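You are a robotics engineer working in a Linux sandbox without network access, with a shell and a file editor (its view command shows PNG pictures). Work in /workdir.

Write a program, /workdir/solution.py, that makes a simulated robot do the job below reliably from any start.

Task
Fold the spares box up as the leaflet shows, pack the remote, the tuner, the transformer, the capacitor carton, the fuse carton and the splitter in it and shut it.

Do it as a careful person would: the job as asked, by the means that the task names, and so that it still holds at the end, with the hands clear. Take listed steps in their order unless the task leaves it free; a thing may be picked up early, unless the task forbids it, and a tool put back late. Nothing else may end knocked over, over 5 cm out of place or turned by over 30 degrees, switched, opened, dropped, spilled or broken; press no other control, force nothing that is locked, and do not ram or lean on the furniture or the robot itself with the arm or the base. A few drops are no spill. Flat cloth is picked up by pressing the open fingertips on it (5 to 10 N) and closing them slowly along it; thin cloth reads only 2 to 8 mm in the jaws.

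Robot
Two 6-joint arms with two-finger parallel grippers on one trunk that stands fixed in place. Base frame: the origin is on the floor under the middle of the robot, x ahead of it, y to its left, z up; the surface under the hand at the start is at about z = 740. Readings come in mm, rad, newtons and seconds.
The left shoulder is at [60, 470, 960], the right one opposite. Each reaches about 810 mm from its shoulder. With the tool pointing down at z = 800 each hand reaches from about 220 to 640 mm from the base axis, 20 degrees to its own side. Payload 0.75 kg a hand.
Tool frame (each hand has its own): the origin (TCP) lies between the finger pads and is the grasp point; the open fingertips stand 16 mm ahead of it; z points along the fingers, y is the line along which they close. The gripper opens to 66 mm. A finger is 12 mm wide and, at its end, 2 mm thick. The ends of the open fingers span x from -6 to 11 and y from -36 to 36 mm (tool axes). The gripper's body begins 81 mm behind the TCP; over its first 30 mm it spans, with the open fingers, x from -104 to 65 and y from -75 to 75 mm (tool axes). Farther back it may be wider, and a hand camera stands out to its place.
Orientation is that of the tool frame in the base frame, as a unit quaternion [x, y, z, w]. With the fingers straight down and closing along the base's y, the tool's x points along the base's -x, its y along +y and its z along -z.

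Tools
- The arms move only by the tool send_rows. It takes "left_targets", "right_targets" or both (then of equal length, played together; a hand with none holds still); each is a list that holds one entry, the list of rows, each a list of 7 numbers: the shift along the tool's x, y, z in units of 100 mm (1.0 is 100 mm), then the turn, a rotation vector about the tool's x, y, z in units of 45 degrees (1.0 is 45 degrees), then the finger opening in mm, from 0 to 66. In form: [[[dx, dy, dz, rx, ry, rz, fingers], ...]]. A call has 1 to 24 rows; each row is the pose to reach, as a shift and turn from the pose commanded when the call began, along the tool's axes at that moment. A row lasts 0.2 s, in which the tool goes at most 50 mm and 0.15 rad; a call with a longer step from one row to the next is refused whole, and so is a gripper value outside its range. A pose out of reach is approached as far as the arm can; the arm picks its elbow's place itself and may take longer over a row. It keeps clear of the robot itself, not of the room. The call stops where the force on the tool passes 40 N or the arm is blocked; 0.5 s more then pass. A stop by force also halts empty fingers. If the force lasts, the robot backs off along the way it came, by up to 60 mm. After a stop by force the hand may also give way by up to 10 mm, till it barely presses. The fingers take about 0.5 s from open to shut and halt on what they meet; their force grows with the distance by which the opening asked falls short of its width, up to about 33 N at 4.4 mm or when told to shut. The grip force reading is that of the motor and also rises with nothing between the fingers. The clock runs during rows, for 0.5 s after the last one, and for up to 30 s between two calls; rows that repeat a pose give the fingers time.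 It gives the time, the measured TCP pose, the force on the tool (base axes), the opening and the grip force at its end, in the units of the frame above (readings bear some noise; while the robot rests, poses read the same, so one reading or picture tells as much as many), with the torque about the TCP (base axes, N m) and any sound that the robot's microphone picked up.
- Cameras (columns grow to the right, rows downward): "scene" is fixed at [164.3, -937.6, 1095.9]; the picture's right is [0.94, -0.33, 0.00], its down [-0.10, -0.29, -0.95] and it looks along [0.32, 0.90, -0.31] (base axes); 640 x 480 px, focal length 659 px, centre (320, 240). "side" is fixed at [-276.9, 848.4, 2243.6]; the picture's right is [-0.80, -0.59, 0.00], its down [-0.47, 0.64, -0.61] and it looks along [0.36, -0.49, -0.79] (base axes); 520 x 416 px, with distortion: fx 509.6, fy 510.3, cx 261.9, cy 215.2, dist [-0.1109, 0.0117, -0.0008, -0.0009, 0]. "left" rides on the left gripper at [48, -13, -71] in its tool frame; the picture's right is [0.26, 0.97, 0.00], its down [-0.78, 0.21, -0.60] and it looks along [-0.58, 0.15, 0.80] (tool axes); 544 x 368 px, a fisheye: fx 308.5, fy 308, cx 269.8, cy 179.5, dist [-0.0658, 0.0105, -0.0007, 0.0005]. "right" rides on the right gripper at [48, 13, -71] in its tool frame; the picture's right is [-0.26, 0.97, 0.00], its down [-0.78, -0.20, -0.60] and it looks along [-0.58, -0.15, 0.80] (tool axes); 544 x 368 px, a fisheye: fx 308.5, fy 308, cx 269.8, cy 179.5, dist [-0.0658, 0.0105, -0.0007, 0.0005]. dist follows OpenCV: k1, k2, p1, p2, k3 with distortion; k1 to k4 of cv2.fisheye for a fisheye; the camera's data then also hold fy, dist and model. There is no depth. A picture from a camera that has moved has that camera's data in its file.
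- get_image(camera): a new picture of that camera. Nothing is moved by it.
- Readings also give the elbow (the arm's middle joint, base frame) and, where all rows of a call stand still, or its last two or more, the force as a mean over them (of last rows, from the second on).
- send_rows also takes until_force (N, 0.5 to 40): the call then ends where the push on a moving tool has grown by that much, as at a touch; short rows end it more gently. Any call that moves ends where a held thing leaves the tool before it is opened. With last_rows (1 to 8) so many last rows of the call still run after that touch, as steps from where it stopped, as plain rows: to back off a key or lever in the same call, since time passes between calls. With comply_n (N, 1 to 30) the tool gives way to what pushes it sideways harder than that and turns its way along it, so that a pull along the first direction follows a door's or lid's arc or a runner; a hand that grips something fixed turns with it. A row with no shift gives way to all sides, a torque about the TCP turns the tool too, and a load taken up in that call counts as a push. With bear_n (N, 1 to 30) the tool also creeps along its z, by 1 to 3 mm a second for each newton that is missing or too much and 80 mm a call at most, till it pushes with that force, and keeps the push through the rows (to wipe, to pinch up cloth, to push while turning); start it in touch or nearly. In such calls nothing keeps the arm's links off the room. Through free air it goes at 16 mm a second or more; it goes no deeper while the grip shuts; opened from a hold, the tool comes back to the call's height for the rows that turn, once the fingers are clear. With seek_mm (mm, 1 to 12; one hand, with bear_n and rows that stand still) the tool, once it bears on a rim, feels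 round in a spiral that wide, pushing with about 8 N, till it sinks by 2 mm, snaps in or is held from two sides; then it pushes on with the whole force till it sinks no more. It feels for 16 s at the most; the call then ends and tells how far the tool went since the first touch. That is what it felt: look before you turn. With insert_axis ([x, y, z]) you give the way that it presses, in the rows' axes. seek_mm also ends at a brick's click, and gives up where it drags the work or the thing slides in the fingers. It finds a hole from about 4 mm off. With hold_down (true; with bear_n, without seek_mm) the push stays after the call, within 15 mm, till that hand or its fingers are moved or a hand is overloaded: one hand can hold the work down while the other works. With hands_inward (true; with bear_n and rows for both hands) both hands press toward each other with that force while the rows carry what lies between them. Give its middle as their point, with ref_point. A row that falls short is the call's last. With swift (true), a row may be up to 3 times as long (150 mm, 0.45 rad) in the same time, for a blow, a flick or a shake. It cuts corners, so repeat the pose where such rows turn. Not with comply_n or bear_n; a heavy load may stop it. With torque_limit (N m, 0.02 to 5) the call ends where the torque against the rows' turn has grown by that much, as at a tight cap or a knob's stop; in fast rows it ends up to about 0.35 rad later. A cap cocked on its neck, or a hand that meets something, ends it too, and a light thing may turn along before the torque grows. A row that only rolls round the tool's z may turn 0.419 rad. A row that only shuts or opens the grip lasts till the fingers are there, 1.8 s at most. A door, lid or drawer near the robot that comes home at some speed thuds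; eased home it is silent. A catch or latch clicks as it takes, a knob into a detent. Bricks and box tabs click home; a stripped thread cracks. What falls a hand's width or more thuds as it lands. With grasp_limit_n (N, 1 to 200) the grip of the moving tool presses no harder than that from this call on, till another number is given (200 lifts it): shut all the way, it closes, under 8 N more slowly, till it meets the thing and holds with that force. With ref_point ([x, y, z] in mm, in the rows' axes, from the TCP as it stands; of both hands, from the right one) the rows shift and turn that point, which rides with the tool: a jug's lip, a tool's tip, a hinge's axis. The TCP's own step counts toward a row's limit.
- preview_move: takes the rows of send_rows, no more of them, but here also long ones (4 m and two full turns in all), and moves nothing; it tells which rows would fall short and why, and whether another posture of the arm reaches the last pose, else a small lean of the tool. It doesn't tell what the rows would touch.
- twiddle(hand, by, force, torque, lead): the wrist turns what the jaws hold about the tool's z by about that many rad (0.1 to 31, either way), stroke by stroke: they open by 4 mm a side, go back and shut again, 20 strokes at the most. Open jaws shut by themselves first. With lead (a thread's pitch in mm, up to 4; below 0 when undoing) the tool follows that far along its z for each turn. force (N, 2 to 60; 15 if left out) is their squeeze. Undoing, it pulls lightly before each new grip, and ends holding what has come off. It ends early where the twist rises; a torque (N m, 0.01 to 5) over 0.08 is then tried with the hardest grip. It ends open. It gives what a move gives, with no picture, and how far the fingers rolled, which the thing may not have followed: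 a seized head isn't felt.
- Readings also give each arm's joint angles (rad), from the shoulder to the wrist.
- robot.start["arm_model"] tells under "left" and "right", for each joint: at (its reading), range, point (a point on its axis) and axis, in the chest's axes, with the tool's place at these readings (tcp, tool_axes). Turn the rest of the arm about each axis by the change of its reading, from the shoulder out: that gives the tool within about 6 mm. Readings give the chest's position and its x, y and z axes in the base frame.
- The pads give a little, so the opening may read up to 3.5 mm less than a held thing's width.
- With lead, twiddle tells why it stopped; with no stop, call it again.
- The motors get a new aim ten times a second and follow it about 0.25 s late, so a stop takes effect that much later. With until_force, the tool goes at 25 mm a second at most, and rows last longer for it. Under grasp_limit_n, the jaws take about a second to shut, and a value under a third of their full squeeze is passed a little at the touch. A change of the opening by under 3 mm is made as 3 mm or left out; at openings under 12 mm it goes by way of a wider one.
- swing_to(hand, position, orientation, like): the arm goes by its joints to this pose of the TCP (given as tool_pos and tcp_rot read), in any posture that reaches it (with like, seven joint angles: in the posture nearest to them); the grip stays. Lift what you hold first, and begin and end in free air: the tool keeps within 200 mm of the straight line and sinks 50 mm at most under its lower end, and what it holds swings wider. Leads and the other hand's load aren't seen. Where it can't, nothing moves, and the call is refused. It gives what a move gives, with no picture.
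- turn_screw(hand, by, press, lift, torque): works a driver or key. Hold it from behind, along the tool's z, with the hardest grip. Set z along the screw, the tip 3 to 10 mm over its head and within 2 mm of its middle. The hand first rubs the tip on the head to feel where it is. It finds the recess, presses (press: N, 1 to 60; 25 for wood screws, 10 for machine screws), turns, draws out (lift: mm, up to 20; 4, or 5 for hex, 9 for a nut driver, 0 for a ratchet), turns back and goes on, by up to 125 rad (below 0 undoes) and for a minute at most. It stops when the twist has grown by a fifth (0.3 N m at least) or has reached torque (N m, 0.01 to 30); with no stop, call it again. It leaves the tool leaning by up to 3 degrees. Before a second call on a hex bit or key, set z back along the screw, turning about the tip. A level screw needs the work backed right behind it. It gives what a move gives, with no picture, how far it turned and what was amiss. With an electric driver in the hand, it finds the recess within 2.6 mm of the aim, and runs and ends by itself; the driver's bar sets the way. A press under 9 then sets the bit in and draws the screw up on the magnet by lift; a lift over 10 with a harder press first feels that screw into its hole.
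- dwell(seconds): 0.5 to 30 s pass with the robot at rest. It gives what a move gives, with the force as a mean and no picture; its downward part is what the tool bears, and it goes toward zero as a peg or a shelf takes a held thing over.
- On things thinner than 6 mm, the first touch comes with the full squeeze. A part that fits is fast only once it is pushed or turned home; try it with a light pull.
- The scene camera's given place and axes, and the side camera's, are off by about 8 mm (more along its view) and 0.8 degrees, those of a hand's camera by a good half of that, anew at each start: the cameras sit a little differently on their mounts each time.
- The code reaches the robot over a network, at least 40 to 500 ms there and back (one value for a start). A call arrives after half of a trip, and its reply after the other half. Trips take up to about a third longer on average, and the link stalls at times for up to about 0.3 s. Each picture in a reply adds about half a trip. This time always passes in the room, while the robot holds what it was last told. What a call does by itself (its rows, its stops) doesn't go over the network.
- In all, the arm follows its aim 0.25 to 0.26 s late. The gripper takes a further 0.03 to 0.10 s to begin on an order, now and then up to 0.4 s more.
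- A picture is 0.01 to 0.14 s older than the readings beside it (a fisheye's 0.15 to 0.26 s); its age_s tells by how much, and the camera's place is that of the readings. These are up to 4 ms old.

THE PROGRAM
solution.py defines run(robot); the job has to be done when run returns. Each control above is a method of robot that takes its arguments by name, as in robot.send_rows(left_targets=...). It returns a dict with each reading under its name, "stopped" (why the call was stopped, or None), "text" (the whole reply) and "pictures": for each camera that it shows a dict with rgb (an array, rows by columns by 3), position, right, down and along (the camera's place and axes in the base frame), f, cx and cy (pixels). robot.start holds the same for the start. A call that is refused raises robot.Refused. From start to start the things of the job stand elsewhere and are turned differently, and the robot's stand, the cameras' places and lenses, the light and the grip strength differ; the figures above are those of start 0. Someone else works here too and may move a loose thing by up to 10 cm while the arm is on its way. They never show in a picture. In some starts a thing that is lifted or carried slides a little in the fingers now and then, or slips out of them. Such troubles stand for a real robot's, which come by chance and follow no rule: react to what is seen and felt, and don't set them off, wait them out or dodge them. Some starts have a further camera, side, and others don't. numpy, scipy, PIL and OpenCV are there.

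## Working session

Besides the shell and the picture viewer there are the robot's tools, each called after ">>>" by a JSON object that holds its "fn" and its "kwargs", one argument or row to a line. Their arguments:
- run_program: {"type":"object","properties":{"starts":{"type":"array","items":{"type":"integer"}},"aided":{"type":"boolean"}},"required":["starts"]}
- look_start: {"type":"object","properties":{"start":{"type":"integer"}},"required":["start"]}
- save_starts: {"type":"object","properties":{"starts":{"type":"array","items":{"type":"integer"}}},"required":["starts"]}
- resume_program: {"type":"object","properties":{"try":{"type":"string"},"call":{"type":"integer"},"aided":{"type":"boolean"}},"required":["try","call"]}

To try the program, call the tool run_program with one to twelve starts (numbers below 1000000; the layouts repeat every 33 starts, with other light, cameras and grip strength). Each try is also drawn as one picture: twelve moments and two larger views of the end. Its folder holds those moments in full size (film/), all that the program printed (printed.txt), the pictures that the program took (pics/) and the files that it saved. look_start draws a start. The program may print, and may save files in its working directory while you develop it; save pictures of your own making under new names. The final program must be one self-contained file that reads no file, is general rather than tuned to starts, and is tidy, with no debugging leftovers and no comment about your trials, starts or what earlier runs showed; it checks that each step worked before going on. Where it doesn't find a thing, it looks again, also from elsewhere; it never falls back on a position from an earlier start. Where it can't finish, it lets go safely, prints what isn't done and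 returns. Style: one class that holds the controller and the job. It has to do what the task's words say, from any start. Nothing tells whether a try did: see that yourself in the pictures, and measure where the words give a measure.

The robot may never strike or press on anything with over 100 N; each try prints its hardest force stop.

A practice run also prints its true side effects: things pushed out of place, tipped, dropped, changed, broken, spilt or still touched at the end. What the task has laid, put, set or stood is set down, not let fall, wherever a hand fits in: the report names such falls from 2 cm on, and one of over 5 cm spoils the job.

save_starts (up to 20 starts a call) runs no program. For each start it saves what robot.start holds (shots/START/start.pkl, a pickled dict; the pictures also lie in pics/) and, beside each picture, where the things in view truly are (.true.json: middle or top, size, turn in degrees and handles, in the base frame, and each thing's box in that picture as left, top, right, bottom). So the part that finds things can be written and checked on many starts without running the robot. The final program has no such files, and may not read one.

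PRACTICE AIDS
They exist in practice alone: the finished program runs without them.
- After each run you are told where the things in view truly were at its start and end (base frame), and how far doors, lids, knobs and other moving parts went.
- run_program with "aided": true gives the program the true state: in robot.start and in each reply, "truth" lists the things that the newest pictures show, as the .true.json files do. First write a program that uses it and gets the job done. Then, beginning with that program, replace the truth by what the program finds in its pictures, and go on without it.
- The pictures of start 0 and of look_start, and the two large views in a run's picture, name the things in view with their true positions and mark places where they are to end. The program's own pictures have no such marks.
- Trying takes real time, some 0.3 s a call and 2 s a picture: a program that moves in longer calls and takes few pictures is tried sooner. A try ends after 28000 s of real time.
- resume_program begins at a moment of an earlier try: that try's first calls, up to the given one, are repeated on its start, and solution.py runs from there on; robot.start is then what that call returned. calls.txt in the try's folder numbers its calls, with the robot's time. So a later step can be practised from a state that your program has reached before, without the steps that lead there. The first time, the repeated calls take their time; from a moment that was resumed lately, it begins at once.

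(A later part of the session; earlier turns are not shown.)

```bash
cd /workdir && cat src/c_vision.py src/d_map.py src/e_work.py
```

```text
    # ------------------------------------------------------------ seeing the box

    def snap(self, *hands):
        """Once the arms are still, each hand's joint angles and picture."""
        self.wait(0.7)
        return [(hand, self.joints[hand], self.robot.get_image(camera=hand)['pictures'][hand]) for hand in hands]

    def view(self, hand, q, picture):
        """Sorts a picture's pixels by their colour relative to the mat's."""
        rgb = cv2.GaussianBlur(np.float32(picture['rgb']), (0, 0), 0.7)
        red, green, blue = cv2.split(np.log(cv2.GaussianBlur(rgb, (0, 0), 0.7) + 8))
        tint = np.dstack([red - green, blue - green, (red + green + blue) / 3])
        greenish = (np.linalg.norm(tint[..., :2] - MAT_TINT[:2], axis=2) < 0.12) & (rgb[..., 1] > 60)
        tint -= np.median(tint[greenish], axis=0) if greenish.sum() > 500 else MAT_TINT
        kind = np.full(tint.shape[:2], THING, np.uint8)
        kind[(np.linalg.norm(tint[..., :2], axis=2) < 0.11) & (rgb[..., 1] > 25)] = MAT
        kind[(tint[..., 0] > 0.14) & (tint[..., 0] < 0.55) & (tint[..., 1] < -0.04) & (tint[..., 1] > -0.35)
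             & (rgb[..., 0] > 45)] = CARDBOARD
        kind[self.fingers[hand]] = UNSEEN
        slope = np.minimum(np.hypot(*np.gradient(red)) / 0.06, 1) * (kind != UNSEEN)
        sharp = cv2.GaussianBlur(cv2.dilate(np.float32(slope), np.ones((3, 3))), (0, 0), 1) - 0.45
        return View(hand, q, picture, tint, rgb[..., 0] - 0.6 * rgb[..., 1], sharp * (kind != UNSEEN), kind)

    def camera(self, view, state=None):
        errors = (self.state if state is None else state)[ARM[view.hand]]
        p, R = true_pose(view.hand, view.q, errors)
        place, mount = self.mount[view.hand]
        return p + R @ (place + errors[12:15]), R @ turned(errors[15:]) @ mount

    def outline(self, view):
        """The rim's points that should stand out against the mat: index, offset to the face in sight, pixel and
        outward direction in the picture."""
        camera = self.camera(view)
        middle, outward, normal = folded_rim(self.state)
        face = np.sign(((camera[0] - middle) * normal).sum(1))[:, None] * CARD / 2
        points = middle + face * normal
        pixels = project(view, points, *camera)
        along = unit(project(view, points + np.cross(outward, normal), *camera) - pixels)
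        across = project(view, points + outward, *camera) - pixels
        across = unit(across - along * (across * along).sum(1, keepdims=True))
        covered = silhouette(view, pixels)
        inside, close, beyond = (pick(covered, pixels + step * across) > 0 for step in (-3, 2, 4))
        index = np.flatnonzero(RIM_PLAIN & (pick(view.kind, pixels) != UNSEEN) & inside & ~close & ~beyond)
        return index, face[index], pixels[index], across[index]

    def edges(self, view, reach):
        """As outline(), with the pixels moved by up to reach to where card meets mat in the picture."""
        index, face, pixels, across = self.outline(view)
        if not len(index):
            return index, face, pixels, across
        steps = np.arange(-reach - 4, reach + 4.1, 0.5)
        scan = pixels[:, None] + across[:, None] * steps[:, None]
        contrast, kind = pick(view.contrast, scan, smooth=True), pick(view.kind, scan)
        drop = (contrast[:, 7:-9] - contrast[:, 9:-7]) * (kind[:, 3:-13] == CARDBOARD) * (kind[:, 16:] == MAT)
        best = drop[:, 1:-1].argmax(1)
        a, b, c = (drop[np.arange(len(index)), best + k] for k in range(3))
        good = (b > 4) & (np.minimum(a, c) > 0) & (b >= np.maximum(a, c))
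        offset = steps[best + 9] + 0.25 * (a - c) / np.minimum(a - 2 * b + c, -1e-6)
        return index[good], face[good], (pixels + across * offset[:, None])[good], across[good]

    def misses(self, state, views, found):
        """How many pixels the rim at this state lies outside the edges found."""
        middle, _, normal = folded_rim(state)
        return np.concatenate([
            ((project(view, middle[index] + face * normal[index], *self.camera(view, state)) - pixels) * across).sum(1)
            for view, (index, face, pixels, across) in zip(views, found)])

    def fit(self, views, spread, reaches):
        """Adjusts the state, each entry within about its spread, till the box's outline lies on the pictures' edges.
        Gives the share of the outline that is found in its place."""
        prior, free = self.state.copy(), np.flatnonzero(spread)
        for reach in reaches:
            found = [self.edges(view, reach) for view in views]
            for _ in range(2):
                miss = self.misses(self.state, views, found)
                slopes = np.array([self.misses(self.state + step, views, found) - miss
                                   for step in np.diag(spread)[free] / 1e3]) * 1e3
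                weighted = slopes / (1 + (4 * miss / reach) ** 2) / (reach / 2) ** 2
                drift = (self.state - prior)[free] / spread[free]
                self.state[free] -= spread[free] * np.linalg.solve(weighted @ slopes.T + np.eye(len(free)),
                                                                   weighted @ miss + drift)
        return (abs(miss) < 1.5).sum() / (1 + sum(len(self.outline(view)[0]) for view in views))

    def search(self, views, width, turn):
        """Moves the box's model, by up to width and turn, to where it has most card inside and mat outside."""
        middle, outward, _ = (column[RIM_PLAIN][::6] for column in folded_rim(self.state))
        origin, shifts = np.r_[self.state[POSE][:2], 0], np.arange(-width, width + 1, 10)
        shifts = np.stack(np.meshgrid(shifts, shifts, [0]), -1).reshape(-1, 1, 3)
        turns = np.arange(-turn, turn + 1, 4)
        scores = np.zeros((len(turns), len(shifts)))
        for view in views:
            evidence = np.float32(view.kind == CARDBOARD) - (view.kind == MAT)
            for score, angle in zip(scores, turns):
                for sign in (1, -1):
                    points = (middle - sign * 10 * outward - origin) @ rot(Z, angle).T + origin + shifts
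                    score += sign * pick(evidence, project(view, points, *self.camera(view))).sum(1)
        i, k = np.unravel_index(scores.argmax(), scores.shape)
        self.state[POSE] += *shifts[k, 0, :2], turns[i]

    def scan(self, views, hinges, before, meant):
        """Sets hinges to the angles that a step was meant to leave, unless the pictures show it got less far."""
        rims = []
        for self.state[hinges] in (before, meant):
            rims.append(folded_rim(self.state)[0])
        moved, span = np.linalg.norm(rims[1] - rims[0], axis=1) > 8, abs(meant - before).max()
        scores = {}
        for short in np.arange(-9, span + 3, 3):
            self.state[hinges] = meant + (before - meant) * short / max(span, 1)
            rim, scores[short] = folded_rim(self.state)[0], -0.7 * abs(short)
            for view in views:
                pixels = project(view, rim, *self.camera(view))
                wrong = view.kind == np.where(silhouette(view, pixels), MAT, CARDBOARD)
                scores[short] += 40 * pick(view.sharp, pixels, smooth=True) @ moved - wrong.sum()
        short = max(scores, key=scores.get)
        self.state[hinges] = meant + (before - meant) * (short / span if short > 15 else 0)

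    def measure(self, views, expected):
        """Measures the box's place and hinges; expected gives the angles that the last step was meant to leave.
        Tells whether the box was found; if not, the state stays as it was."""
        hinges, before = [HINGE[panel] for panel in expected], self.state.copy()
        spread = np.r_[np.zeros(POSE.start), 10, 10, 4, np.full(len(HINGE), 1.5)]
        spread[hinges] = 8
        for width in (0, 130):
            if width:
                self.state[hinges] = list(expected.values())
                self.search(views, width, 28)
            for reaches in ((25, 15, 8), (15, 8, 5, 3)):
                if hinges:
                    self.scan(views, hinges, before[hinges], np.array(list(expected.values())))
                self.share = self.fit(views, spread, reaches)
            if self.share > 0.42:
                return True
            self.state[:] = before
        return False

    def look(self, expected=()):
        """As measure(), with both hands above the box; where it is not found, from farther off and from aside."""
        for x, y, z, lean in ((-25, 210, 290, 0), (-25, 280, 320, 0), (30, 150, 320, -10)):
            self.travel({hand: self.airborne(hand, self.based(way((x, 20 + y * s, z), down(hand, 90, lean), 66)))
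                         for hand, s in SIDE.items()}, trim=True)
            views = [self.view(*shot) for shot in self.snap(*SIDE)]
            if self.measure(views, dict(expected)):
                return views
        raise Trouble('the box is lost from sight')

    def tour(self, hand, looks):
        """Takes pictures with one hand from several places."""
        shots = []
        self.rest(hand)
        for x, y, z, *lean in looks:
            self.travel({hand: Way(np.array([x, y * SIDE[hand], z], float), down(hand, *lean))})
            shots += self.snap(hand)
        self.rest(hand)
        return shots

    def survey(self):
        """Looks at the mat from all round with each hand; what is dark in most of its pictures are its fingers."""
        views = []
        self.rest(*SIDE)
        for hand in SIDE:
            shots = self.tour(hand, SURVEY)
            dark = np.percentile([picture['rgb'].max(2) for *_, picture in shots], 70, axis=0) < 75
            self.fingers[hand] = cv2.dilate(np.uint8(dark), np.ones((9, 9))) > 0
            views += [self.view(*shot) for shot in shots]
        return views

    def calibrate(self, views):
        """Finds the flat blank and, from its outline, the errors of both arms and their cameras.
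        Tells whether it was found; if not, the state stays as it was."""
        before = self.state.copy()
        self.search(views[::len(SURVEY)], 200, 48)
        spread = np.r_[ARM_SPREAD, ARM_SPREAD, 50, 50, 15, np.zeros(len(HINGE))]
        self.share = self.fit(views, spread, (60, 40, 25, 15, 8, 5, 3, 3))
        if self.share < 0.55:
            self.state[:] = before
            return False
        for hand in SIDE:
            self.aim[hand] = Way(*true_pose(hand, inverse(hand, *self.aim[hand][:2]), self.state[ARM[hand]]))
        return True


    # ------------------------------------------------------------ seeing the bench and the spares

    def seen(self, views, points):
        """For each point, the shares of the views that show mat and a thing there, and its mean tint."""
        kinds, tint = [], 0
        for view in views:
            pixels = project(view, points, *self.camera(view))
            kinds.append(pick(view.kind, pixels))
            tint += pick(view.tint, pixels) * (kinds[-1] != UNSEEN)[..., None]
        count = np.maximum((np.array(kinds) != UNSEEN).sum(0), 1)
        return *((np.array(kinds) == kind).sum(0) / count for kind in (MAT, THING)), tint / count[..., None]

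    def chart(self, views):
        """Finds the mat's borders and the leaflet, and from them how high things may stand all over the bench."""
        mat, thing, tint = self.seen(views, BENCH)
        x, y = BENCH[..., 0], BENCH[..., 1]
        mat = cv2.morphologyEx(np.uint8(mat > 0.6), cv2.MORPH_OPEN, np.ones((7, 7))) > 0
        self.near, self.right, self.left = x[mat].min(), y[mat].min(), y[mat].max()
        self.free = (x > max(self.near, 185)) & (x < 720) & (y > self.right) & (y < self.left)
        paper = ((thing > 0.8) & (np.linalg.norm(tint[..., :2] - GREY[:2], axis=2) < 0.15) & (tint[..., 2] > 0.25)
                 & (x > 480) & (y > self.right + 40) & (y < self.left - 40))
        outlines = cv2.findContours(np.uint8(paper), cv2.RETR_EXTERNAL, cv2.CHAIN_APPROX_SIMPLE)[0]
        if not outlines:
            raise Trouble('the leaflet is nowhere to be seen')
        leaflet = cv2.fillConvexPoly(np.uint8(x * 0), cv2.convexHull(max(outlines, key=cv2.contourArea)), 1) > 0
        self.free &= cv2.dilate(np.uint8(leaflet), np.ones((5, 5))) == 0
        self.foot = np.where(leaflet, x, np.inf).min(0)
        heights = np.max([(x - self.foot) * 1.75, 93 * (x < 188), 92 * (y < self.right - 40),
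                          np.maximum(115, (x - 520) * 1.75) * (y > self.left + 50)], axis=0)
        self.obstacles = (BENCH + heights[..., None] * Z)[::2, ::2][(heights[::2, ::2] > 0) & (heights[::2, ::2] < 280)]

    def spot(self, name, views, points):
        """Where among a grid of points a spare lies, as x, y and the direction of its length, or None."""
        spare, step = SPARES[name], points[1, 0, 0] - points[0, 0, 0]
        _, low, _ = self.seen(views, points + 3 * Z)
        _, high, tint = self.seen(views, points + (spare.height - 3) * Z)
        free = self.charted(self.free, points)
        solid = cv2.morphologyEx(np.float32(np.minimum(low, high)) ** 2 * free, cv2.MORPH_CLOSE,
                                 np.ones((int(6 / step) * 2 + 1,) * 2))
        sums = cv2.GaussianBlur(np.float32(np.dstack([tint * solid[..., None], solid])), (0, 0), 11 / step) + 1e-3
        colour = sums[..., :3] / sums[..., 3:] - GREY
        colour[..., :2] /= np.linalg.norm(colour[..., :2], axis=2, keepdims=True) + 0.1
        likeness = np.minimum(2.5 * sums[..., 3], 1) - np.linalg.norm(colour - spare.colour, axis=2)
        likeness -= 0.4 * self.crowd(name, points, 8)
        offsets, shapes, fits = grid(*[np.arange(-76, 77, step)] * 2), list(product(range(-90, 90, 3), (0, 2, 4))), []
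        for turn, glare in shapes:
            inside = footprint(name, (0, 0, turn), offsets, glare)
            around = footprint(name, (0, 0, turn), offsets, glare + 6) & ~inside
            fits.append(cv2.filter2D(solid + 0.4 * (1 - free), -1, inside / inside.sum() - around / around.sum()))
        fit = np.max(fits, 0)
        seed = np.unravel_index((likeness + spare.length / 80 * fit).argmax(), fit.shape)
        nearby = np.linalg.norm(points - points[seed], axis=2) < spare.length / 2 + 12
        i, k = np.unravel_index((fit * nearby).argmax(), fit.shape)
        if likeness[nearby].max() < 0.45 or fit[i, k] < 0.25:
            return None
        return np.r_[points[i, k, :2], shapes[np.array(fits)[:, i, k].argmax()][0]]

    def slot(self, name):
        """The pose that a spare is to have in the tray."""
        x, y, turn = self.state[POSE]
        return np.array([x, y, turn]) + rot(Z, turn) @ [*SPARES[name].place, 0]

    def others(self, name):
        """The poses of the other spares, as far as they are known."""
        return {other: self.slot(other) if other in self.packed else pose
                for other, pose in self.spares.items() if other != name}

    def crowd(self, name, points, margin):
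        """Whether points lie within margin of the other spares."""
        return np.any([footprint(other, pose, points, margin) for other, pose in self.others(name).items()], axis=0)

    @staticmethod
    def charted(chart, points):
        """The entries of a chart of the bench under points."""
        return pick(np.float32(chart), (points - BENCH[0, 0])[..., 1::-1] / CELL)

    # ------------------------------------------------------------ working on the box

    def angle(self, panel):
        return self.state[HINGE[panel]]

    def based(self, waypoint):
        """A waypoint of the box frame in the base frame."""
        x, y, turn = self.state[POSE]
        R = rot(Z, turn)
        return waypoint._replace(p=R @ waypoint.p + [x, y, TABLE], R=R @ waypoint.R, push=R @ waypoint.push)

    def boxed(self, point):
        """A point of the base frame in the box frame."""
        x, y, turn = self.state[POSE]
        return (point - [x, y, TABLE]) @ rot(Z, turn)

    def work(self, paths, speed=25, **options):
        """As move(), in the box frame."""
        self.move({hand: list(map(self.based, path if isinstance(path, list) else [path]))
                   for hand, path in paths.items()}, speed, **options)

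    def land(self, ways):
        """Comes down on waypoints from above."""
        self.travel({hand: self.based(raised(w, max(90 - w.p[2], 50))) for hand, w in ways.items()})
        self.work({hand: raised(w, 13) for hand, w in ways.items()}, trim=True)
        self.work(ways, 5)

    def pull(self, ways, goal):
        """Takes the box along to goal with the fingers that are on it; they pull the harder the more they lag."""
        ways = {hand: w._replace(p=np.r_[self.boxed(self.tip(hand))[:2], w.p[2]]) for hand, w in ways.items()}
        paths = {hand: [] for hand in ways}
        for self.state[POSE] in np.linspace(self.state[POSE], goal, 5)[1:]:
            for hand in ways:
                paths[hand].append(self.based(ways[hand]))
        self.move(paths, 10, 2.5)
        for _ in range(4):
            lags = {hand: (self.aim[hand].p - self.tip(hand)) * [1, 1, 0] for hand in ways}
            if max(map(np.linalg.norm, lags.values())) < 4:
                break
            self.move({hand: self.aim[hand]._replace(push=self.aim[hand].push + 0.3 * lags[hand]) for hand in ways})

    def drag(self, goal):
        """Drags the box with a fingertip on each of its flat ends."""
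        x, _, turn = self.state[POSE]
        tips = {}
        for hand, y in (('left', 298), ('right', -175)):
            tip = pin(hand, np.clip((400 - x + y * sin(turn)) / cos(turn), -80, 80), y, 7, 15, -6)
            tips[hand] = tip._replace(R=rot(Z, -turn) @ tip.R)
        self.land(tips)
        self.pull(tips, goal)
        self.lift(*SIDE)

    def carry(self, goal):
        """Slides the tray by its front wall."""
        grasp = way((0, -88.3, 24), down('right'), 40)
        self.land({'right': grasp})
        self.work({'right': grasp._replace(grip=0)}, hold=3)
        self.pull({'right': grasp._replace(grip=0)}, goal)
        self.work({'right': grasp}, hold=3)
        self.lift('right')

    def settle(self, goal):
        """Brings the box to x, y and turn unless it lies there."""
        for _ in range(4):
            if (abs(self.state[POSE] - goal) < (8, 15, 5)).all():
                break
            (self.carry if self.angle('front wall') > 80 else self.drag)(goal)
            self.look()

    def bend(self, hand, holder, path, groups, force, limit, slack=2.5):
        """Follows path(angle, force) through groups of angles, with a force that grows to limit while the finger
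        lags. The other hand pushes back on the box, and its drift tells how far the box has slid. Gives the force."""
        other = OTHER[hand]
        holder = self.aim[other]._replace(push=self.based(holder).push)
        offset = self.state[POSE][:2] - self.tip(other)[:2]
        for angles in groups:
            for attempt in range(4):
                ways = [self.based(path(angle, force)) for angle in angles[-1 if attempt else 0:]]
                holds = [holder._replace(push=holder.push - w.push * [1, 1, 0]) for w in ways]
                self.move({hand: ways, other: holds}, 10)
                self.state[POSE][:2] = self.tip(other)[:2] + offset
                goal = self.based(path(angles[-1], 1))
                lag, spent = goal.push @ (goal.p - self.tip(hand)), force >= limit
                force = np.clip(force + 0.8 * lag / (goal.push ** 2 @ GIVE), 0, limit)
                self.trace(angles[-1], lag, force)  # DEV
                if lag < slack or spent:
                    break
        return force
```

```bash
cd /workdir && cat src/g_lid.py; cat wrap.py; cat lg; cat sm; cat sol_dev.py
```

```text
    # ------------------------------------------------------------ folding and shutting the lid

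    @staticmethod
    def under_lid(angle, radius, lean, force=0, gap=0):
        """The left fingertips on the lid's outside, with back wall and lid together raised by angle."""
        hinge, along, inward = lid_frame(min(angle, 90), max(angle - 90, 0))
        p = hinge + radius * along - (CARD / 2 + gap) * inward
        return way(p, down('left', 90, lean), 0, force * inward, (0, 0, 16))

    def lid(self):
        return lid_frame(self.angle('back wall'), self.angle('lid'))

    def raise_lid(self):
        """Bends the back wall upright by the lid, and lets it spring back half way."""
        def arc(angle, radius, force=0, gap=0):
            return self.under_lid(angle, radius, np.interp(angle, [20, 60], [40, 55]), force, gap)

        hinge, along, _ = self.lid()
        _, y, z = hinge + 212 * along
        start = way((0, y + 20, max(z - 28, 8)), down('left', 90, 40), 0)
        self.land({'left': start, 'right': pin('right', 0, -10, 20)})
        self.work({'left': [start._replace(p=start.p - 34 * Y), arc(30, 198, gap=15), arc(45, 195, gap=4), arc(60, 190),
                            arc(75, 190), arc(90, 170, 1), arc(102, 160, 2)]}, 20)
        self.wait(10)
        self.work({'left': [arc(85, 175), arc(70, 190), arc(55, 195), arc(45, 200, gap=10), arc(45, 260, gap=20)]}, 20)
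        self.lift('right')

    def fold_by_grip(self, path, first, top, seconds):
        """Takes a panel at path(angle, grip, distance), bends it from first to top, and lets go of it where it
        springs back to."""
        self.travel({'left': self.based(path(first, 50, 85))})
        self.work({'left': path(first, 50, 0)}, 15, trim=True)
        self.work({'left': path(first, 0, 0)}, hold=3)
        self.work({'left': [path(angle, 0, 0) for angle in np.linspace(first, top, 9)]})
        self.wait(seconds)
        self.work({'left': [path(angle, 0, 0) for angle in np.linspace(top, 0.58 * top, 4)]})
        self.work({'left': path(0.58 * top, 26, 0)}, hold=2)
        self.work({'left': path(0.58 * top, 26, 95)})

    def wing_axes(self, sx, angle):
        """A wing's direction away from its hinge at this angle, and the axes of a hand that grips its corner."""
        _, along, inward = self.lid()
        outward = sx * X * cos(angle) + inward * sin(angle)
        return outward, axes(-along * cos(20) - outward * sin(20), np.cross(along, sx * outward))

    def fold_wing(self, sx):
        """Bends a wing over by its corner, as far as the finger between it and the lid allows."""
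        hinge, along, _ = self.lid()

        def corner(angle, grip, distance):
            outward, R = self.wing_axes(sx, angle)
            return way(hinge + (136 + distance) * along + 112 * sx * X + (27 + distance / 8) * outward, R, grip)

        self.land({'right': pin('right', 0, -10, 20)})
        self.fold_by_grip(corner, self.angle(NAME[sx] + ' wing'), 148, 5)
        self.lift('right')

    def pinch_wing(self, sx):
        """Pinches a wing that stands nearly square down on the lid, so that it springs back to a little over square.
        The hand rolls with the wing's edge till that slides on the finger; else the wing would jam in the jaws."""
        hinge, along, inward = self.lid()

        def astride(tilt, grip, gap=0, distance=0, x=79):
            R = self.wing_axes(sx, -tilt)[1]
            p = hinge + 125 * along + x * sx * X - (CARD / 2 + 5 * sin(tilt)) * inward
            return way(p + gap * R[:, 1] - distance * R[:, 2], R, grip, at=(4.4, grip / 2, 16))

        squeeze = (41, 66, 2), (41, 57), (34, 52), (25, 45), (15, 37), (5, 28), (0, 18)
        self.land({'right': pin('right', 0, -10, 20)})
        self.travel({'left': self.based(astride(25, 66, 8, 105, 90))})
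        self.work({'left': astride(25, 66, 8, 0, 90)}, 15, trim=True)
        self.work({'left': [astride(*step) for step in squeeze]}, 4, turn=4, hold=3)
        self.wait(5)
        self.peek()  # DEV
        self.work({'left': [astride(0, 26), astride(8, 36), astride(15, 50, 3), astride(20, 66, 9, 0, 88)]}, 4, turn=5)
        self.work({'left': astride(20, 66, 9, 105, 88)})
        self.lift('right')

    def fold_flap(self):
        hinge, along, inward = self.lid()

        def edge(angle, grip, distance):
            outward = along * cos(angle) + inward * sin(angle)
            p = hinge + 172.9 * along + (14 + 0.7 * distance) * outward - 30 * X
            return way(p, axes(-outward, np.cross(outward, X)), grip)

        self.fold_by_grip(edge, self.angle('flap'), 105, 4)

    def shut(self):
        """Lowers the lid, squeezes its flap in behind the front wall and presses it home. A lid that was bent before
        is pushed near its hinge, so that the back wall comes up first."""
        def push(angle, force=0, gap=0):
            radius = 40 if self.angle('lid') > 25 else np.interp(angle, [40, 80, 150, 157], [160, 152, 135, 90])
            return self.under_lid(angle, radius, np.interp(angle, [100, 150], [58, 52]), force, gap)

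        def corner(slope, flap, force=0, gap=0):
            """The right fingers astride the flap's hinge, with the lid at slope and the flap bent by flap."""
            hinge, along, inward = lid_frame(90, 90 - slope)
            hinge += 172.9 * along
            on_lid = hinge - np.interp(flap, [60, 100], [14, 24]) * along - inward * CARD / 2
            on_flap = hinge + rot(X, flap) @ (24 * along - inward * CARD / 2)
            R = axes(np.cross(on_lid - on_flap, X), on_lid - on_flap)
            return way((on_lid + on_flap) / 2 - gap * R[:, 2], R, np.linalg.norm(on_lid - on_flap),
                       1.4 * inward * (force > 0) - force * along)

        def back(y=93, z=38, force=0):
            return way((0, y, z), down('left', 90, 35), 0, -force * Y, TIP_INNER)

        def top(grip, y=-56, z=69, force=2):
            return way((0, y, z), down('right'), grip, -force * Z, (4.4, grip / 2, 16))

        first, flap = self.angle('back wall') + self.angle('lid'), np.clip(self.angle('flap'), 58, 76)
        behind = push(first, gap=25 + 0.8 * max(min(first, 90) - self.angle('back wall'), 0))
        self.travel({'left': self.based(behind._replace(p=behind.p + rot(X, min(first, 90)) @ Y * 100))})
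        self.work({'left': [behind, push(first + 10)]}, 12, trim=True)
        self.work({'left': [push(angle, 1.5 * (angle > 90)) for angle in np.linspace(first + 10, 150, 8)]
                   + [push(157, 3)]}, 8)
        self.peek()  # DEV
        if self.tip('left')[2] > self.aim['left'].p[2] + 14:
            self.work({'left': [push(angle, gap=15) for angle in (150, 130, 110, 90)] + [push(75, gap=40)]}, 15)
            raise Trouble('the wings do not go into the tray')
        self.travel({'right': self.based(corner(19, flap, gap=40))})
        self.work({'right': corner(19, flap, gap=12)}, 6, trim=True)
        self.work({'right': corner(19, flap + 4, 1)}, 5)
        self.work({'left': [push(157, gap=25), back(70, 110), back(120, 70), back(110)]}, 20)
        self.work({'left': back(force=1)}, 5, trim=True)
        ease = 0
        for slope, flap, force in ((19, 80, 4), (18.5, 95, 6), (18, 110, 8), (14, 110, 8), (10, 105, 7)):
            self.work({'right': corner(slope, flap, force - ease), 'left': back(force=force - ease)}, 4, hold=2)
            overrun = sum(s * (self.aim[hand].p - self.tip(hand))[1] for hand, s in SIDE.items())
            ease = np.clip(ease + 0.35 * (overrun - 2), 0, 4)
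            self.trace(overrun, ease)  # DEV
            self.peek()  # DEV
        grips = np.linspace(self.aim['right'].grip, 66, 5)
        self.work({'right': top(grips[0]), 'left': back(force=3)}, 4, turn=3.5)
        self.peek()  # DEV
        self.work({'right': [*map(top, grips[1:]), top(66, -60, 50.6, 8)]}, 3, hold=3)
        self.peek()  # DEV
        self.work({'right': top(66, -60, 62, 0), 'left': back(110)}, 3)
        self.lift(*SIDE)
"""development wrapper: logs calls, truth and pictures; keeps the state for resuming"""
import sys,os,pickle,re,glob,traceback; sys.path.insert(0,'/workdir')
from job import *
import job
np.set_printoptions(precision=1,suppress=True,linewidth=250)
TN={'front wall':'fW','wall top':'Wt','inner wall':'iW','back wall':'bW','lid':'lid','flap':'flap'}
def tname(n): return 'spares box '+n.replace('near','left').replace('far','right').replace('wing','lid wing').replace('flap','lid flap')
def short(n): return TN.get(n) or ''.join(w[0] for w in n.split())
def I(v): return '('+','.join('%d'%round(x) for x in np.ravel(v))+')'
class Tap:
    def __init__(s,r,d): s.r,s.d,s.start,s.Refused=r,d,r.start,r.Refused
    def __getattr__(s,name):
        def f(**kw):
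            r=getattr(s.r,name)(**kw); s.d.n+=1; s.d.note(r)
            odd=[k+': '+str(r[k])[:110] for k in r if k not in s.d.keys and not re.search('mean force|allow a turn|stops so|taken',k)]
            if odd or r['stopped']: s.d.say('!!',(r['stopped'] or '')[:160],*odd)
            return r
        return f
def key(r): return '/workdir/st2/%.1f_%d.pkl'%(r['time_s'],round(sum(r['left_joint angles'])*20))
CUR=[None]
def _tr(s,*a): Exception.__init__(s,*a); CUR[0] and CUR[0].say('TROUBLE',*a)
Trouble.__init__=_tr
class Dev(Job):
    TRUE_HINGES=False; SCENE=True; clicks=0
    def __init__(s,robot):
        CUR[0]=s
        s.f=open('log.txt','w'); s.n=0; s.truth={}; s.fresh={}; s.shots=[]; s.off=None; s.note(robot.start); s.t0=dict(s.truth); s.keys=set(robot.start); s.done=[]; s.tag=''; s.start0=robot.start
        if robot.start['time_s']>0:
            t=robot.start['time_s']; c=[f for f in glob.glob('/workdir/st2/*.pkl') if abs(float(os.path.basename(f).split('_')[0])-t)<1.5]; L=[pickle.load(open(f,'rb')) for f in sorted(c,key=os.path.getmtime)[::-1]]
            s.read(robot.start); d=min(L,key=lambda d:round(sum(abs(d['joints'][h]-s.joints[h]).sum() for h in SIDE),2))
            s.__dict__.update(d); s.robot=Tap(robot,s); s.read(robot.start); s.say('resumed after',s.done[-1:],t)
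        else: super().__init__(Tap(robot,s))
    def keep(s):
        s.wait(.5); os.makedirs('/workdir/st2',exist_ok=True)
        d={k:v for k,v in s.__dict__.items() if k not in('f','robot','shots','reply','start0')}
        if hasattr(s.robot.r,'swing_to'): pickle.dump(d,open(key(s.reply),'wb'))
        s.say('KEPT',s.tag,'t=%d'%s.reply['time_s'])
    def note(s,r):
        if 'truth' in r: s.fresh={t['name']:t for t in r['truth']}; s.truth.update(s.fresh)
    def say(s,*a): print(s.n,*a,file=s.f,flush=True)
    def trace(s,*a): s.say('TROUBLE' if isinstance(a[0],Trouble) else '   .',*[('%.1f'%x if isinstance(x,float) else x) for x in a])
    def snap(s,*hands):
        r=super().snap(*hands)
        for hand,q,c in r:
            d=dict(c); d['rgb']=cv2.imencode('.png',c['rgb'])[1]
            s.shots.append(dict(n=s.n,hand=hand,q=q.copy(),c=d,truth=dict(s.fresh),state=s.state.copy(),tag=s.tag))
        return r
    def save(s): pickle.dump(dict(shots=s.shots,t0=s.t0,me={k:v for k,v in s.__dict__.items() if k not in('f','robot','shots','reply','start0')}),open('log.pkl','wb'))
    def tie(s):
        if 'spares box' in s.truth: t=s.truth['spares box']; s.off=(s.state[38]-t['yaw'],np.array(t['centre'][:2]),s.state[36:38].copy())
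    def ours(s,t): a,c,o=s.off; return np.r_[rot(Z,a)[:2,:2]@(np.array(t['centre'][:2])-c)+o,t['yaw']+a]
    def local(s,p): return (p-[*s.state[36:38],TABLE])@rot(Z,s.state[38])
    def move(s,paths,*a,**k):
        super().move(paths,*a,**k)
        if not s.tag.startswith('find'): s.say('   m',*['%s %s e%s g%d'%(h[0],I(s.local(s.tip(h))),I((s.tip(h)-s.aim[h].p)@rot(Z,s.state[38])),s.reply[h+'_opening'])+(' SING' if s.joints[h][4]<.2 else '') for h in paths],*['F%s%s/%s'%(h[0],I(s.reply[h+'_wrist_force']),I(s.pred(h))) for h in SIDE if np.linalg.norm(s.reply[h+'_wrist_force'])>25])
    def pred(s,h):
        q=s.joints[h]; p,R,piv,d=forward(h,q); tau=STIFFNESS*(inverse(h,*s.command[h])-inverse(h,*led(h,q,0)))
        return -np.linalg.solve(np.c_[np.cross(d,p-piv),d],tau)[:3]
    def scene(s):
        s.robot.get_image(camera='scene'); return s.fresh
    def peek(s):
        T=s.scene(); s.say('peek',*['%s=%.0f'%(short(n),T[tname(n)]['now']) for n in HINGE if tname(n) in T and abs(T[tname(n)]['now'])>1.5])
    def look(s,expected=(),**k):
        T=dict(s.scene()) if expected and s.SCENE else {}
        r=super().look(expected,**k)
        if s.off is None: return r
        T.update(s.shots[-1]['truth']); s.shots[-1]['expected']=dict(expected)
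        s.shots[-1]['all']=dict(s.truth); s.shots[-1]['after']=s.state.copy(); o=[]
        for n,i in HINGE.items():
            t=T.get(tname(n))
            if t and (n in expected or abs(t['now']-s.state[i])>4): o.append('%s%s=%.0f/%.0f'%('*'*(n in expected),short(n),t['now'],s.state[i]))
            elif n in expected: o.append('*%s=?/%.0f'%(short(n),s.state[i]))
            if t and s.TRUE_HINGES: s.state[i]=t['now']
        s.say('LOOK',s.tag,'%.2f'%s.share,I(s.state[POSE]),'err',s.state[POSE]-s.ours(s.truth['spares box']),*o); return r
    def inspect(s,name,*a):
        r=super().inspect(name,*a)
        if name in s.truth and s.off: s.say('SEEN',name,I(s.spares[name]),'err',I(np.r_[(s.spares[name]-s.ours(s.truth[name]))[:2],((s.spares[name]-s.ours(s.truth[name]))[2]+90)%180-90]),r)
        return r
    def go(s,last=None):
        try:
            for name,f,*a in s.steps():
                if name in s.done: continue
                s.tag=name; f(*a)
                if not s.done:
                    s.tie(); s.say('share %.2f'%s.share,I(s.state[POSE]),'mat',s.near,s.right,s.left,'far',s.places['far work'][0],*[k[:3]+(I(p) if p is not None else '?')+(' e%d'%np.hypot(*(p-s.ours(s.truth[k]))[:2]) if s.off and p is not None and k in s.truth else '') for k,p in s.spares.items()])
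                s.done.append(name); s.keep()
                if name==last: break
            else: s.wait(10); s.peek(); s.say('FINISHED')
        except Exception as e: s.say('FAILED',s.tag,traceback.format_exc()[-600:] if not isinstance(e,Trouble) else e); s.scene()
        finally: s.save()
class Stress(Dev):
    """lets two spares go on their way into the tray, to practise the recovery"""
    trigger=None; victims=None
    def convey(s,name,hand,grasp,release,floor):
        if s.victims is None:
            s.rng=np.random.default_rng(int(abs(s.t0['spares box']['centre'][0]*7+s.t0['spares box']['centre'][1]))); s.victims=list(s.rng.choice(list(SPARES),2,replace=False))
        s.trigger=None
        if floor and name in s.victims: s.victims.remove(name); s.trigger=(hand,release.p,s.rng.uniform(5,130),name)
        try: return super().convey(name,hand,grasp,release,floor)
        finally: s.trigger=None
    def send(s,rows):
        if s.loaded and s.trigger:
            hand,p,d,name=s.trigger; k=[i for i,r in enumerate(rows) if np.linalg.norm((r[hand][1].p-p)[:2])<d]
            if k:
                s.trigger=None; rows=rows[:k[0]+1]; c,w=rows[-1][hand]; s.loaded=False
                super().send(rows); super().send([{hand:(c,w._replace(grip=min(66,s.opening(hand)+8)))}]*3); super().send([{hand:(c,w)}]*4)
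                s.scene(); t=s.truth.get(name); s.say('DROPPED',name,'from',I(s.local(s.tip(hand))),'to',t and I(np.r_[s.local(np.r_[s.ours(t)[:2],t['centre'][2]]),t['yaw']]))
                raise Trouble('injected')
        return super().send(rows)
class Bad(Dev):
    """spoils the first shutting, to practise the second"""
    spoil=True
    def shut(s):
        if not s.spoil: return super().shut()
        s.spoil=False
        push=lambda a,f=0,gap=0: s.under_lid(a, np.interp(a,[40,80,150,157],[160,152,135,130]), np.interp(a,[100,150],[58,52]), f, gap)
        first=s.angle('back wall')+s.angle('lid'); behind=push(first,gap=25)
        s.travel({'left': s.based(behind._replace(p=behind.p + rot(X, min(first, 90)) @ Y * 100))})
        s.work({'left': [behind, push(first + 10)]}, 12, trim=True)
        s.work({'left': [push(a, 1.5 * (a > 90)) for a in np.linspace(first + 10, 177, 10)]}, 8); s.wait(2); s.peek()
        s.work({'left': [push(a, gap=15) for a in (170, 150, 130, 110, 90)] + [push(75, gap=40)]}, 15)
def layout(robot):
    from dryrun import truth
    c=[t for t in robot.start['truth'] if t['name']=='spares box'][0]['centre']
    return min(range(33),key=lambda n:np.linalg.norm(np.subtract(truth(n)['spares box']['centre'],c)))
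class Under(Dev):
    """lays a spare under the raised lid and forgets it, to practise uncovering"""
    victim='remote'; where=(430,215,20)
    def pack(s,name):
        if name==s.victim:
            old=s.spares[name].copy(); s.settle(s.places['packing']-90*Y); s.transfer(name,lambda n:np.array(s.where,float),0); s.spares[name]=old; s.say('HIDDEN',name)
        super().pack(name)
#!/bin/bash
d=runs/$1; [ -z "$1" ] && d=$(ls -d runs/* | tail -1); cut -c1-${W:-190} $d/log.txt | sed -E 's/ [a-zW]+=-?0(\.[0-9])?\b//g' | sed 's/\[ */[/g; s/  */ /g; s/\.0,/,/g'
#!/bin/bash
for d in runs/$1_*; do r=$(basename $d); echo "== $r $(./lg $r | grep -E "TROUBLE|FAILED|FINISHED|HIDDEN|DROPPED|!!" | grep -v -E "heard: click, click$|!! stopped in row [0-9]+ \((left|right) hand\): the held thing left the tool; the commanded pose is now the measured one stopped" | cut -c1-110 | tr '\n' ';')"; done
import sys; sys.path.insert(0,'/workdir')
from wrap import *
def run(robot):
    d=Dev(robot); d.TRUE_HINGES=False
    d.go(last=None)
```

```bash
cd /workdir && ./lg 068_start60 | grep -v "   m " | head -70
```

```text
0 LAYOUT 27
59 share 0.82 (377,-18,19) mat 200.0 -436.0 536.0 far 384 rem(480,452,15) e4 tun(488,-368,-48) e6 tra(512,364,-84) e4 cap(400,-388,78) e2 fus(660,-108,24) e4 spl(296,-296,66) e4
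60 KEPT find the blank and the spares t=103
60 . fuse carton 28.7 right
61 m l (87,414,293) e(0,2,4) g65
62 m l (95,346,218) e(-3,1,-2) g65
63 m r (-167,-342,294) e(0,0,1) g65
64 m r (-122,-299,218) e(-3,0,-2) g65
65 m r (-121,-299,218) e(-3,0,-2) g65
66 m r (218,-176,150) e(-3,1,0) g65
69 m l (96,345,219) e(-2,0,-1) g65
70 m l (96,345,219) e(-2,0,-1) g65
71 m r (219,-176,151) e(-1,1,1) g65
72 m r (-119,-299,219) e(-1,1,-1) g65
73 m l (87,411,290) e(-2,-1,0) g65
74 m l (22,225,259) e(-4,3,-1) g65
77 m l (261,427,267) e(-2,1,-3) g65
80 m l (202,436,308) e(-1,0,-2) g65
83 m l (72,523,268) e(-2,1,-2) g65
86 m l (266,446,299) e(-3,0,-1) g65
89 m l (88,413,289) e(-1,1,-1) g65
90 m r (-167,-345,288) e(-1,2,-2) g65
91 m r (-104,-158,260) e(-2,-1,0) g65
94 m r (-38,-463,267) e(-2,2,-3) g65
97 m r (-91,-435,306) e(-1,1,-4) g65
100 m r (-246,-424,268) e(-1,1,-2) g65
103 m r (-43,-482,298) e(0,1,-2) g65
106 m r (-167,-347,288) e(-1,0,-2) g65
106 SEEN fuse carton (664,-104,24) err (1,1,0) False
106 . fuse carton 28.7 right
107 m r (-167,-346,289) e(-1,0,-1) g65
108 m r (223,-173,151) e(-3,1,1) g65
111 m l (86,413,289) e(-3,1,-1) g65
112 m l (96,348,219) e(-3,3,-1) g65
113 m r (224,-171,152) e(-1,3,2) g65
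114 m r (-119,-298,217) e(0,2,-3) g65
115 m l (87,412,289) e(-2,1,-1) g65
116 m l (26,223,259) e(0,1,-1) g65
119 m l (261,429,268) e(-2,2,-2) g65
122 m l (202,438,309) e(-1,2,-1) g65
125 m l (72,524,269) e(-2,2,-1) g65
128 m l (267,446,300) e(-2,0,0) g65
131 m l (90,413,288) e(1,2,-2) g65
132 m r (-168,-344,287) e(-2,2,-3) g65
133 m r (-105,-156,259) e(-2,1,-1) g65
136 m r (-39,-465,268) e(-2,-1,-2) g65
139 m r (-91,-435,310) e(0,1,0) g65
142 m r (-246,-424,267) e(-1,1,-3) g65
145 m r (-44,-481,299) e(-1,2,-1) g65
148 m r (-167,-346,288) e(-1,0,-2) g65
148 SEEN fuse carton (664,-108,24) err (1,-3,0) False
148 . fuse carton 28.7 right
149 m r (-168,-346,287) e(-2,1,-3) g65
150 m r (222,-175,150) e(-3,3,0) g65
153 m l (87,413,288) e(-2,2,-2) g65
154 m l (98,348,220) e(-1,3,0) g65
155 m r (223,-175,152) e(-1,3,2) g65
156 m r (-120,-299,219) e(-2,0,-1) g65
157 m l (86,412,287) e(-3,0,-3) g65
158 m l (26,225,259) e(0,3,-1) g65
161 m l (261,428,268) e(-2,1,-2) g65
164 m l (202,438,308) e(-1,1,-2) g65
167 m l (73,523,268) e(-1,0,-2) g65
170 m l (267,445,298) e(-2,0,-2) g65
173 m l (88,414,288) e(-1,2,-2) g65
174 m r (-167,-344,287) e(-1,3,-3) g65
175 m r (-104,-157,259) e(-2,0,-1) g65
178 m r (-39,-463,267) e(-2,1,-3) g65
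181 m r (-90,-434,309) e(0,1,-1) g65
184 m r (-247,-424,269) e(-2,1,-1) g65
```

```bash
cd /workdir && ./lg 060_start27 | grep -v "   m " | head -30; cat t_id5.py; cat load.py
```

```text
59 share 0.82 (377,-18,19) mat 200.0 -432.0 536.0 far 384 rem(480,452,15) e4 tun(492,-368,-42) e2 tra(512,364,81) e4 cap(400,-384,81) e4 fus(648,-112,-63) e16 spl(296,-296,63) e3
60 KEPT find the blank and the spares t=116
60 . fuse carton 60.0 right
61 m l (88,411,292) e(0,0,3) g65
62 m l (97,345,220) e(-1,0,0) g65
63 m r (-167,-342,296) e(1,0,2) g65
64 m r (-120,-299,220) e(-1,1,0) g65
65 m r (-119,-300,220) e(-1,0,0) g65
66 m r (203,-176,151) e(-2,2,1) g65
68 SEEN fuse carton (668,-106,30) err (5,-2,6) True
68 . fuse carton 28.4 right
69 m r (248,-175,69) e(0,1,2) g51
70 m r (246,-174,44) e(-2,2,-1) g51
71 m r (251,-172,39) e(3,4,7) g51
72 m r (248,-173,42) e(0,3,3) g0
72 TROUBLE the fuse carton is not in the fingers
74 m r (248,-173,45) e(1,0,3) g11
75 m r (249,-173,94) e(2,0,4) g11
75 . fuse carton 28.4 right
76 m r (248,-172,94) e(1,1,4) g11
77 m r (228,-176,149) e(-1,1,-1) g65
80 m l (98,342,221) e(0,-3,1) g65
81 m l (98,342,222) e(0,-3,2) g65
82 m r (228,-176,150) e(-1,1,0) g65
83 m r (-120,-298,218) e(-1,2,-2) g65
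84 m l (87,409,289) e(-1,-2,-1) g65
85 m l (25,222,260) e(0,0,0) g65
88 m l (262,424,270) e(0,-3,0) g65
91 m l (203,435,311) e(0,-1,1) g65
94 m l (73,520,269) e(0,-1,-1) g65
from load import *
from t_id import maps
ims=[]
for run,n,k in eval(sys.argv[1]):
    j=load(run); i=[i for i,s in enumerate(j.shots) if s['n']==n][0]; sh=j.shots[i]; j.state=sh['state'].copy(); v=j.V(i); im=v.lens['rgb'].copy(); t=j.ours(sh['truth'][k])
    j.packed=[]; j.spares={}
    G=grid(*(x+np.arange(-150,151,2) for x in t[:2])); m=maps(j,k,[v],G); p=j.spot(k,[v],G); print(run,t.round(),p)
    s=cv2.resize(np.float32(m['solid'])[37:114,37:114],(368,368),interpolation=0); fr=cv2.resize(j.charted(j.free,G)[37:114,37:114],(368,368),interpolation=0)
    top=cv2.resize(pick(im,project(v,G+(SPARES[k].height-3)*Z,*j.camera(v)),True)[37:114,37:114],(368,368))
    ims.append(np.hstack([im,top,np.uint8(np.dstack([s,s,np.maximum(s,.5*(1-fr))])*255)]))
cv2.imwrite('v/a.png',np.vstack(ims)[...,::-1])
from wrap import *
def load(run):
    L=pickle.load(open(glob.glob(f'/workdir/runs/{run}/log.pkl')[-1],'rb')); j=Job.__new__(Job); j.packed=[]; j.margin=8; j.__dict__.update(L['me']); j.shots=L['shots']; j.ours=lambda t:Dev.ours(j,t)
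    j.V=lambda i:j.view(j.shots[i]['hand'],j.shots[i]['q'],dict(j.shots[i]['c'],rgb=cv2.imdecode(j.shots[i]['c']['rgb'],1))); return j
```

```bash
cd /workdir && python t_id5.py "[('068_start60',68,'fuse carton'),('068_start60',110,'fuse carton'),('060_start27',68,'fuse carton')]"; cat t_id.py | head -30
```

```text
068_start60 [ 663. -105. -156.] None
068_start60 [ 663. -105. -156.] None
060_start27 [ 663. -104. -156.] [ 664.7 -105.9   24. ]
# cache likeness and shape maps of all logged surveys and close-ups
from load import *
from multiprocessing import Pool
import sys
cv2.setNumThreads(1)
def maps(j,name,views,points):
    spare, step = SPARES[name], points[1, 0, 0] - points[0, 0, 0]
    _, low, _ = j.seen(views, points + 3 * Z)
    _, high, tint = j.seen(views, points + (spare.height - 3) * Z)
    free = j.charted(j.free, points)
    solid = cv2.morphologyEx(np.float32(np.minimum(low, high)) ** 2 * free, cv2.MORPH_CLOSE, np.ones((int(6 / step) * 2 + 1,) * 2))
    sums = cv2.GaussianBlur(np.float32(np.dstack([tint * solid[..., None], solid])), (0, 0), 11 / step) + 1e-3
    colour = sums[..., :3] / sums[..., 3:] - GREY
    colour[..., :2] /= np.linalg.norm(colour[..., :2], axis=2, keepdims=True) + 0.1
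    likeness = np.minimum(2.5 * sums[..., 3], 1) - np.linalg.norm(colour - spare.colour, axis=2)
    s0=solid.copy(); solid += 0.4 * (1 - free)
    offsets, S = grid(*[np.arange(-72, 73, step)] * 2), []
    for turn in range(-90, 90, 3):
        inside = within(offsets, 0, 0, turn, spare.length, spare.width)
        around = within(offsets, 0, 0, turn, spare.length + 12, spare.width + 12) & ~inside
        S.append(cv2.filter2D(solid, -1, inside / inside.sum() - around / around.sum()))
    S=np.array(S); return dict(like=np.float16(likeness),fit=np.float16(S.max(0)),turn=np.int8(S.argmax(0)*3-90),x=points[:,0,0],y=points[0,:,1],colour=np.float16(colour),solid=np.float16(s0))
def one(run):
    try: j=load(run)
    except Exception as e: return []
    if getattr(j,'off',None) is None or len(j.shots)<19: return []
    j.margin=8; out=[]
    st=j.shots[18]['state']
    if len(st)!=STATE_SIZE: return []
    V=[j.V(i) for i in range(18)]; j.state=st.copy(); j.chart(V)
```

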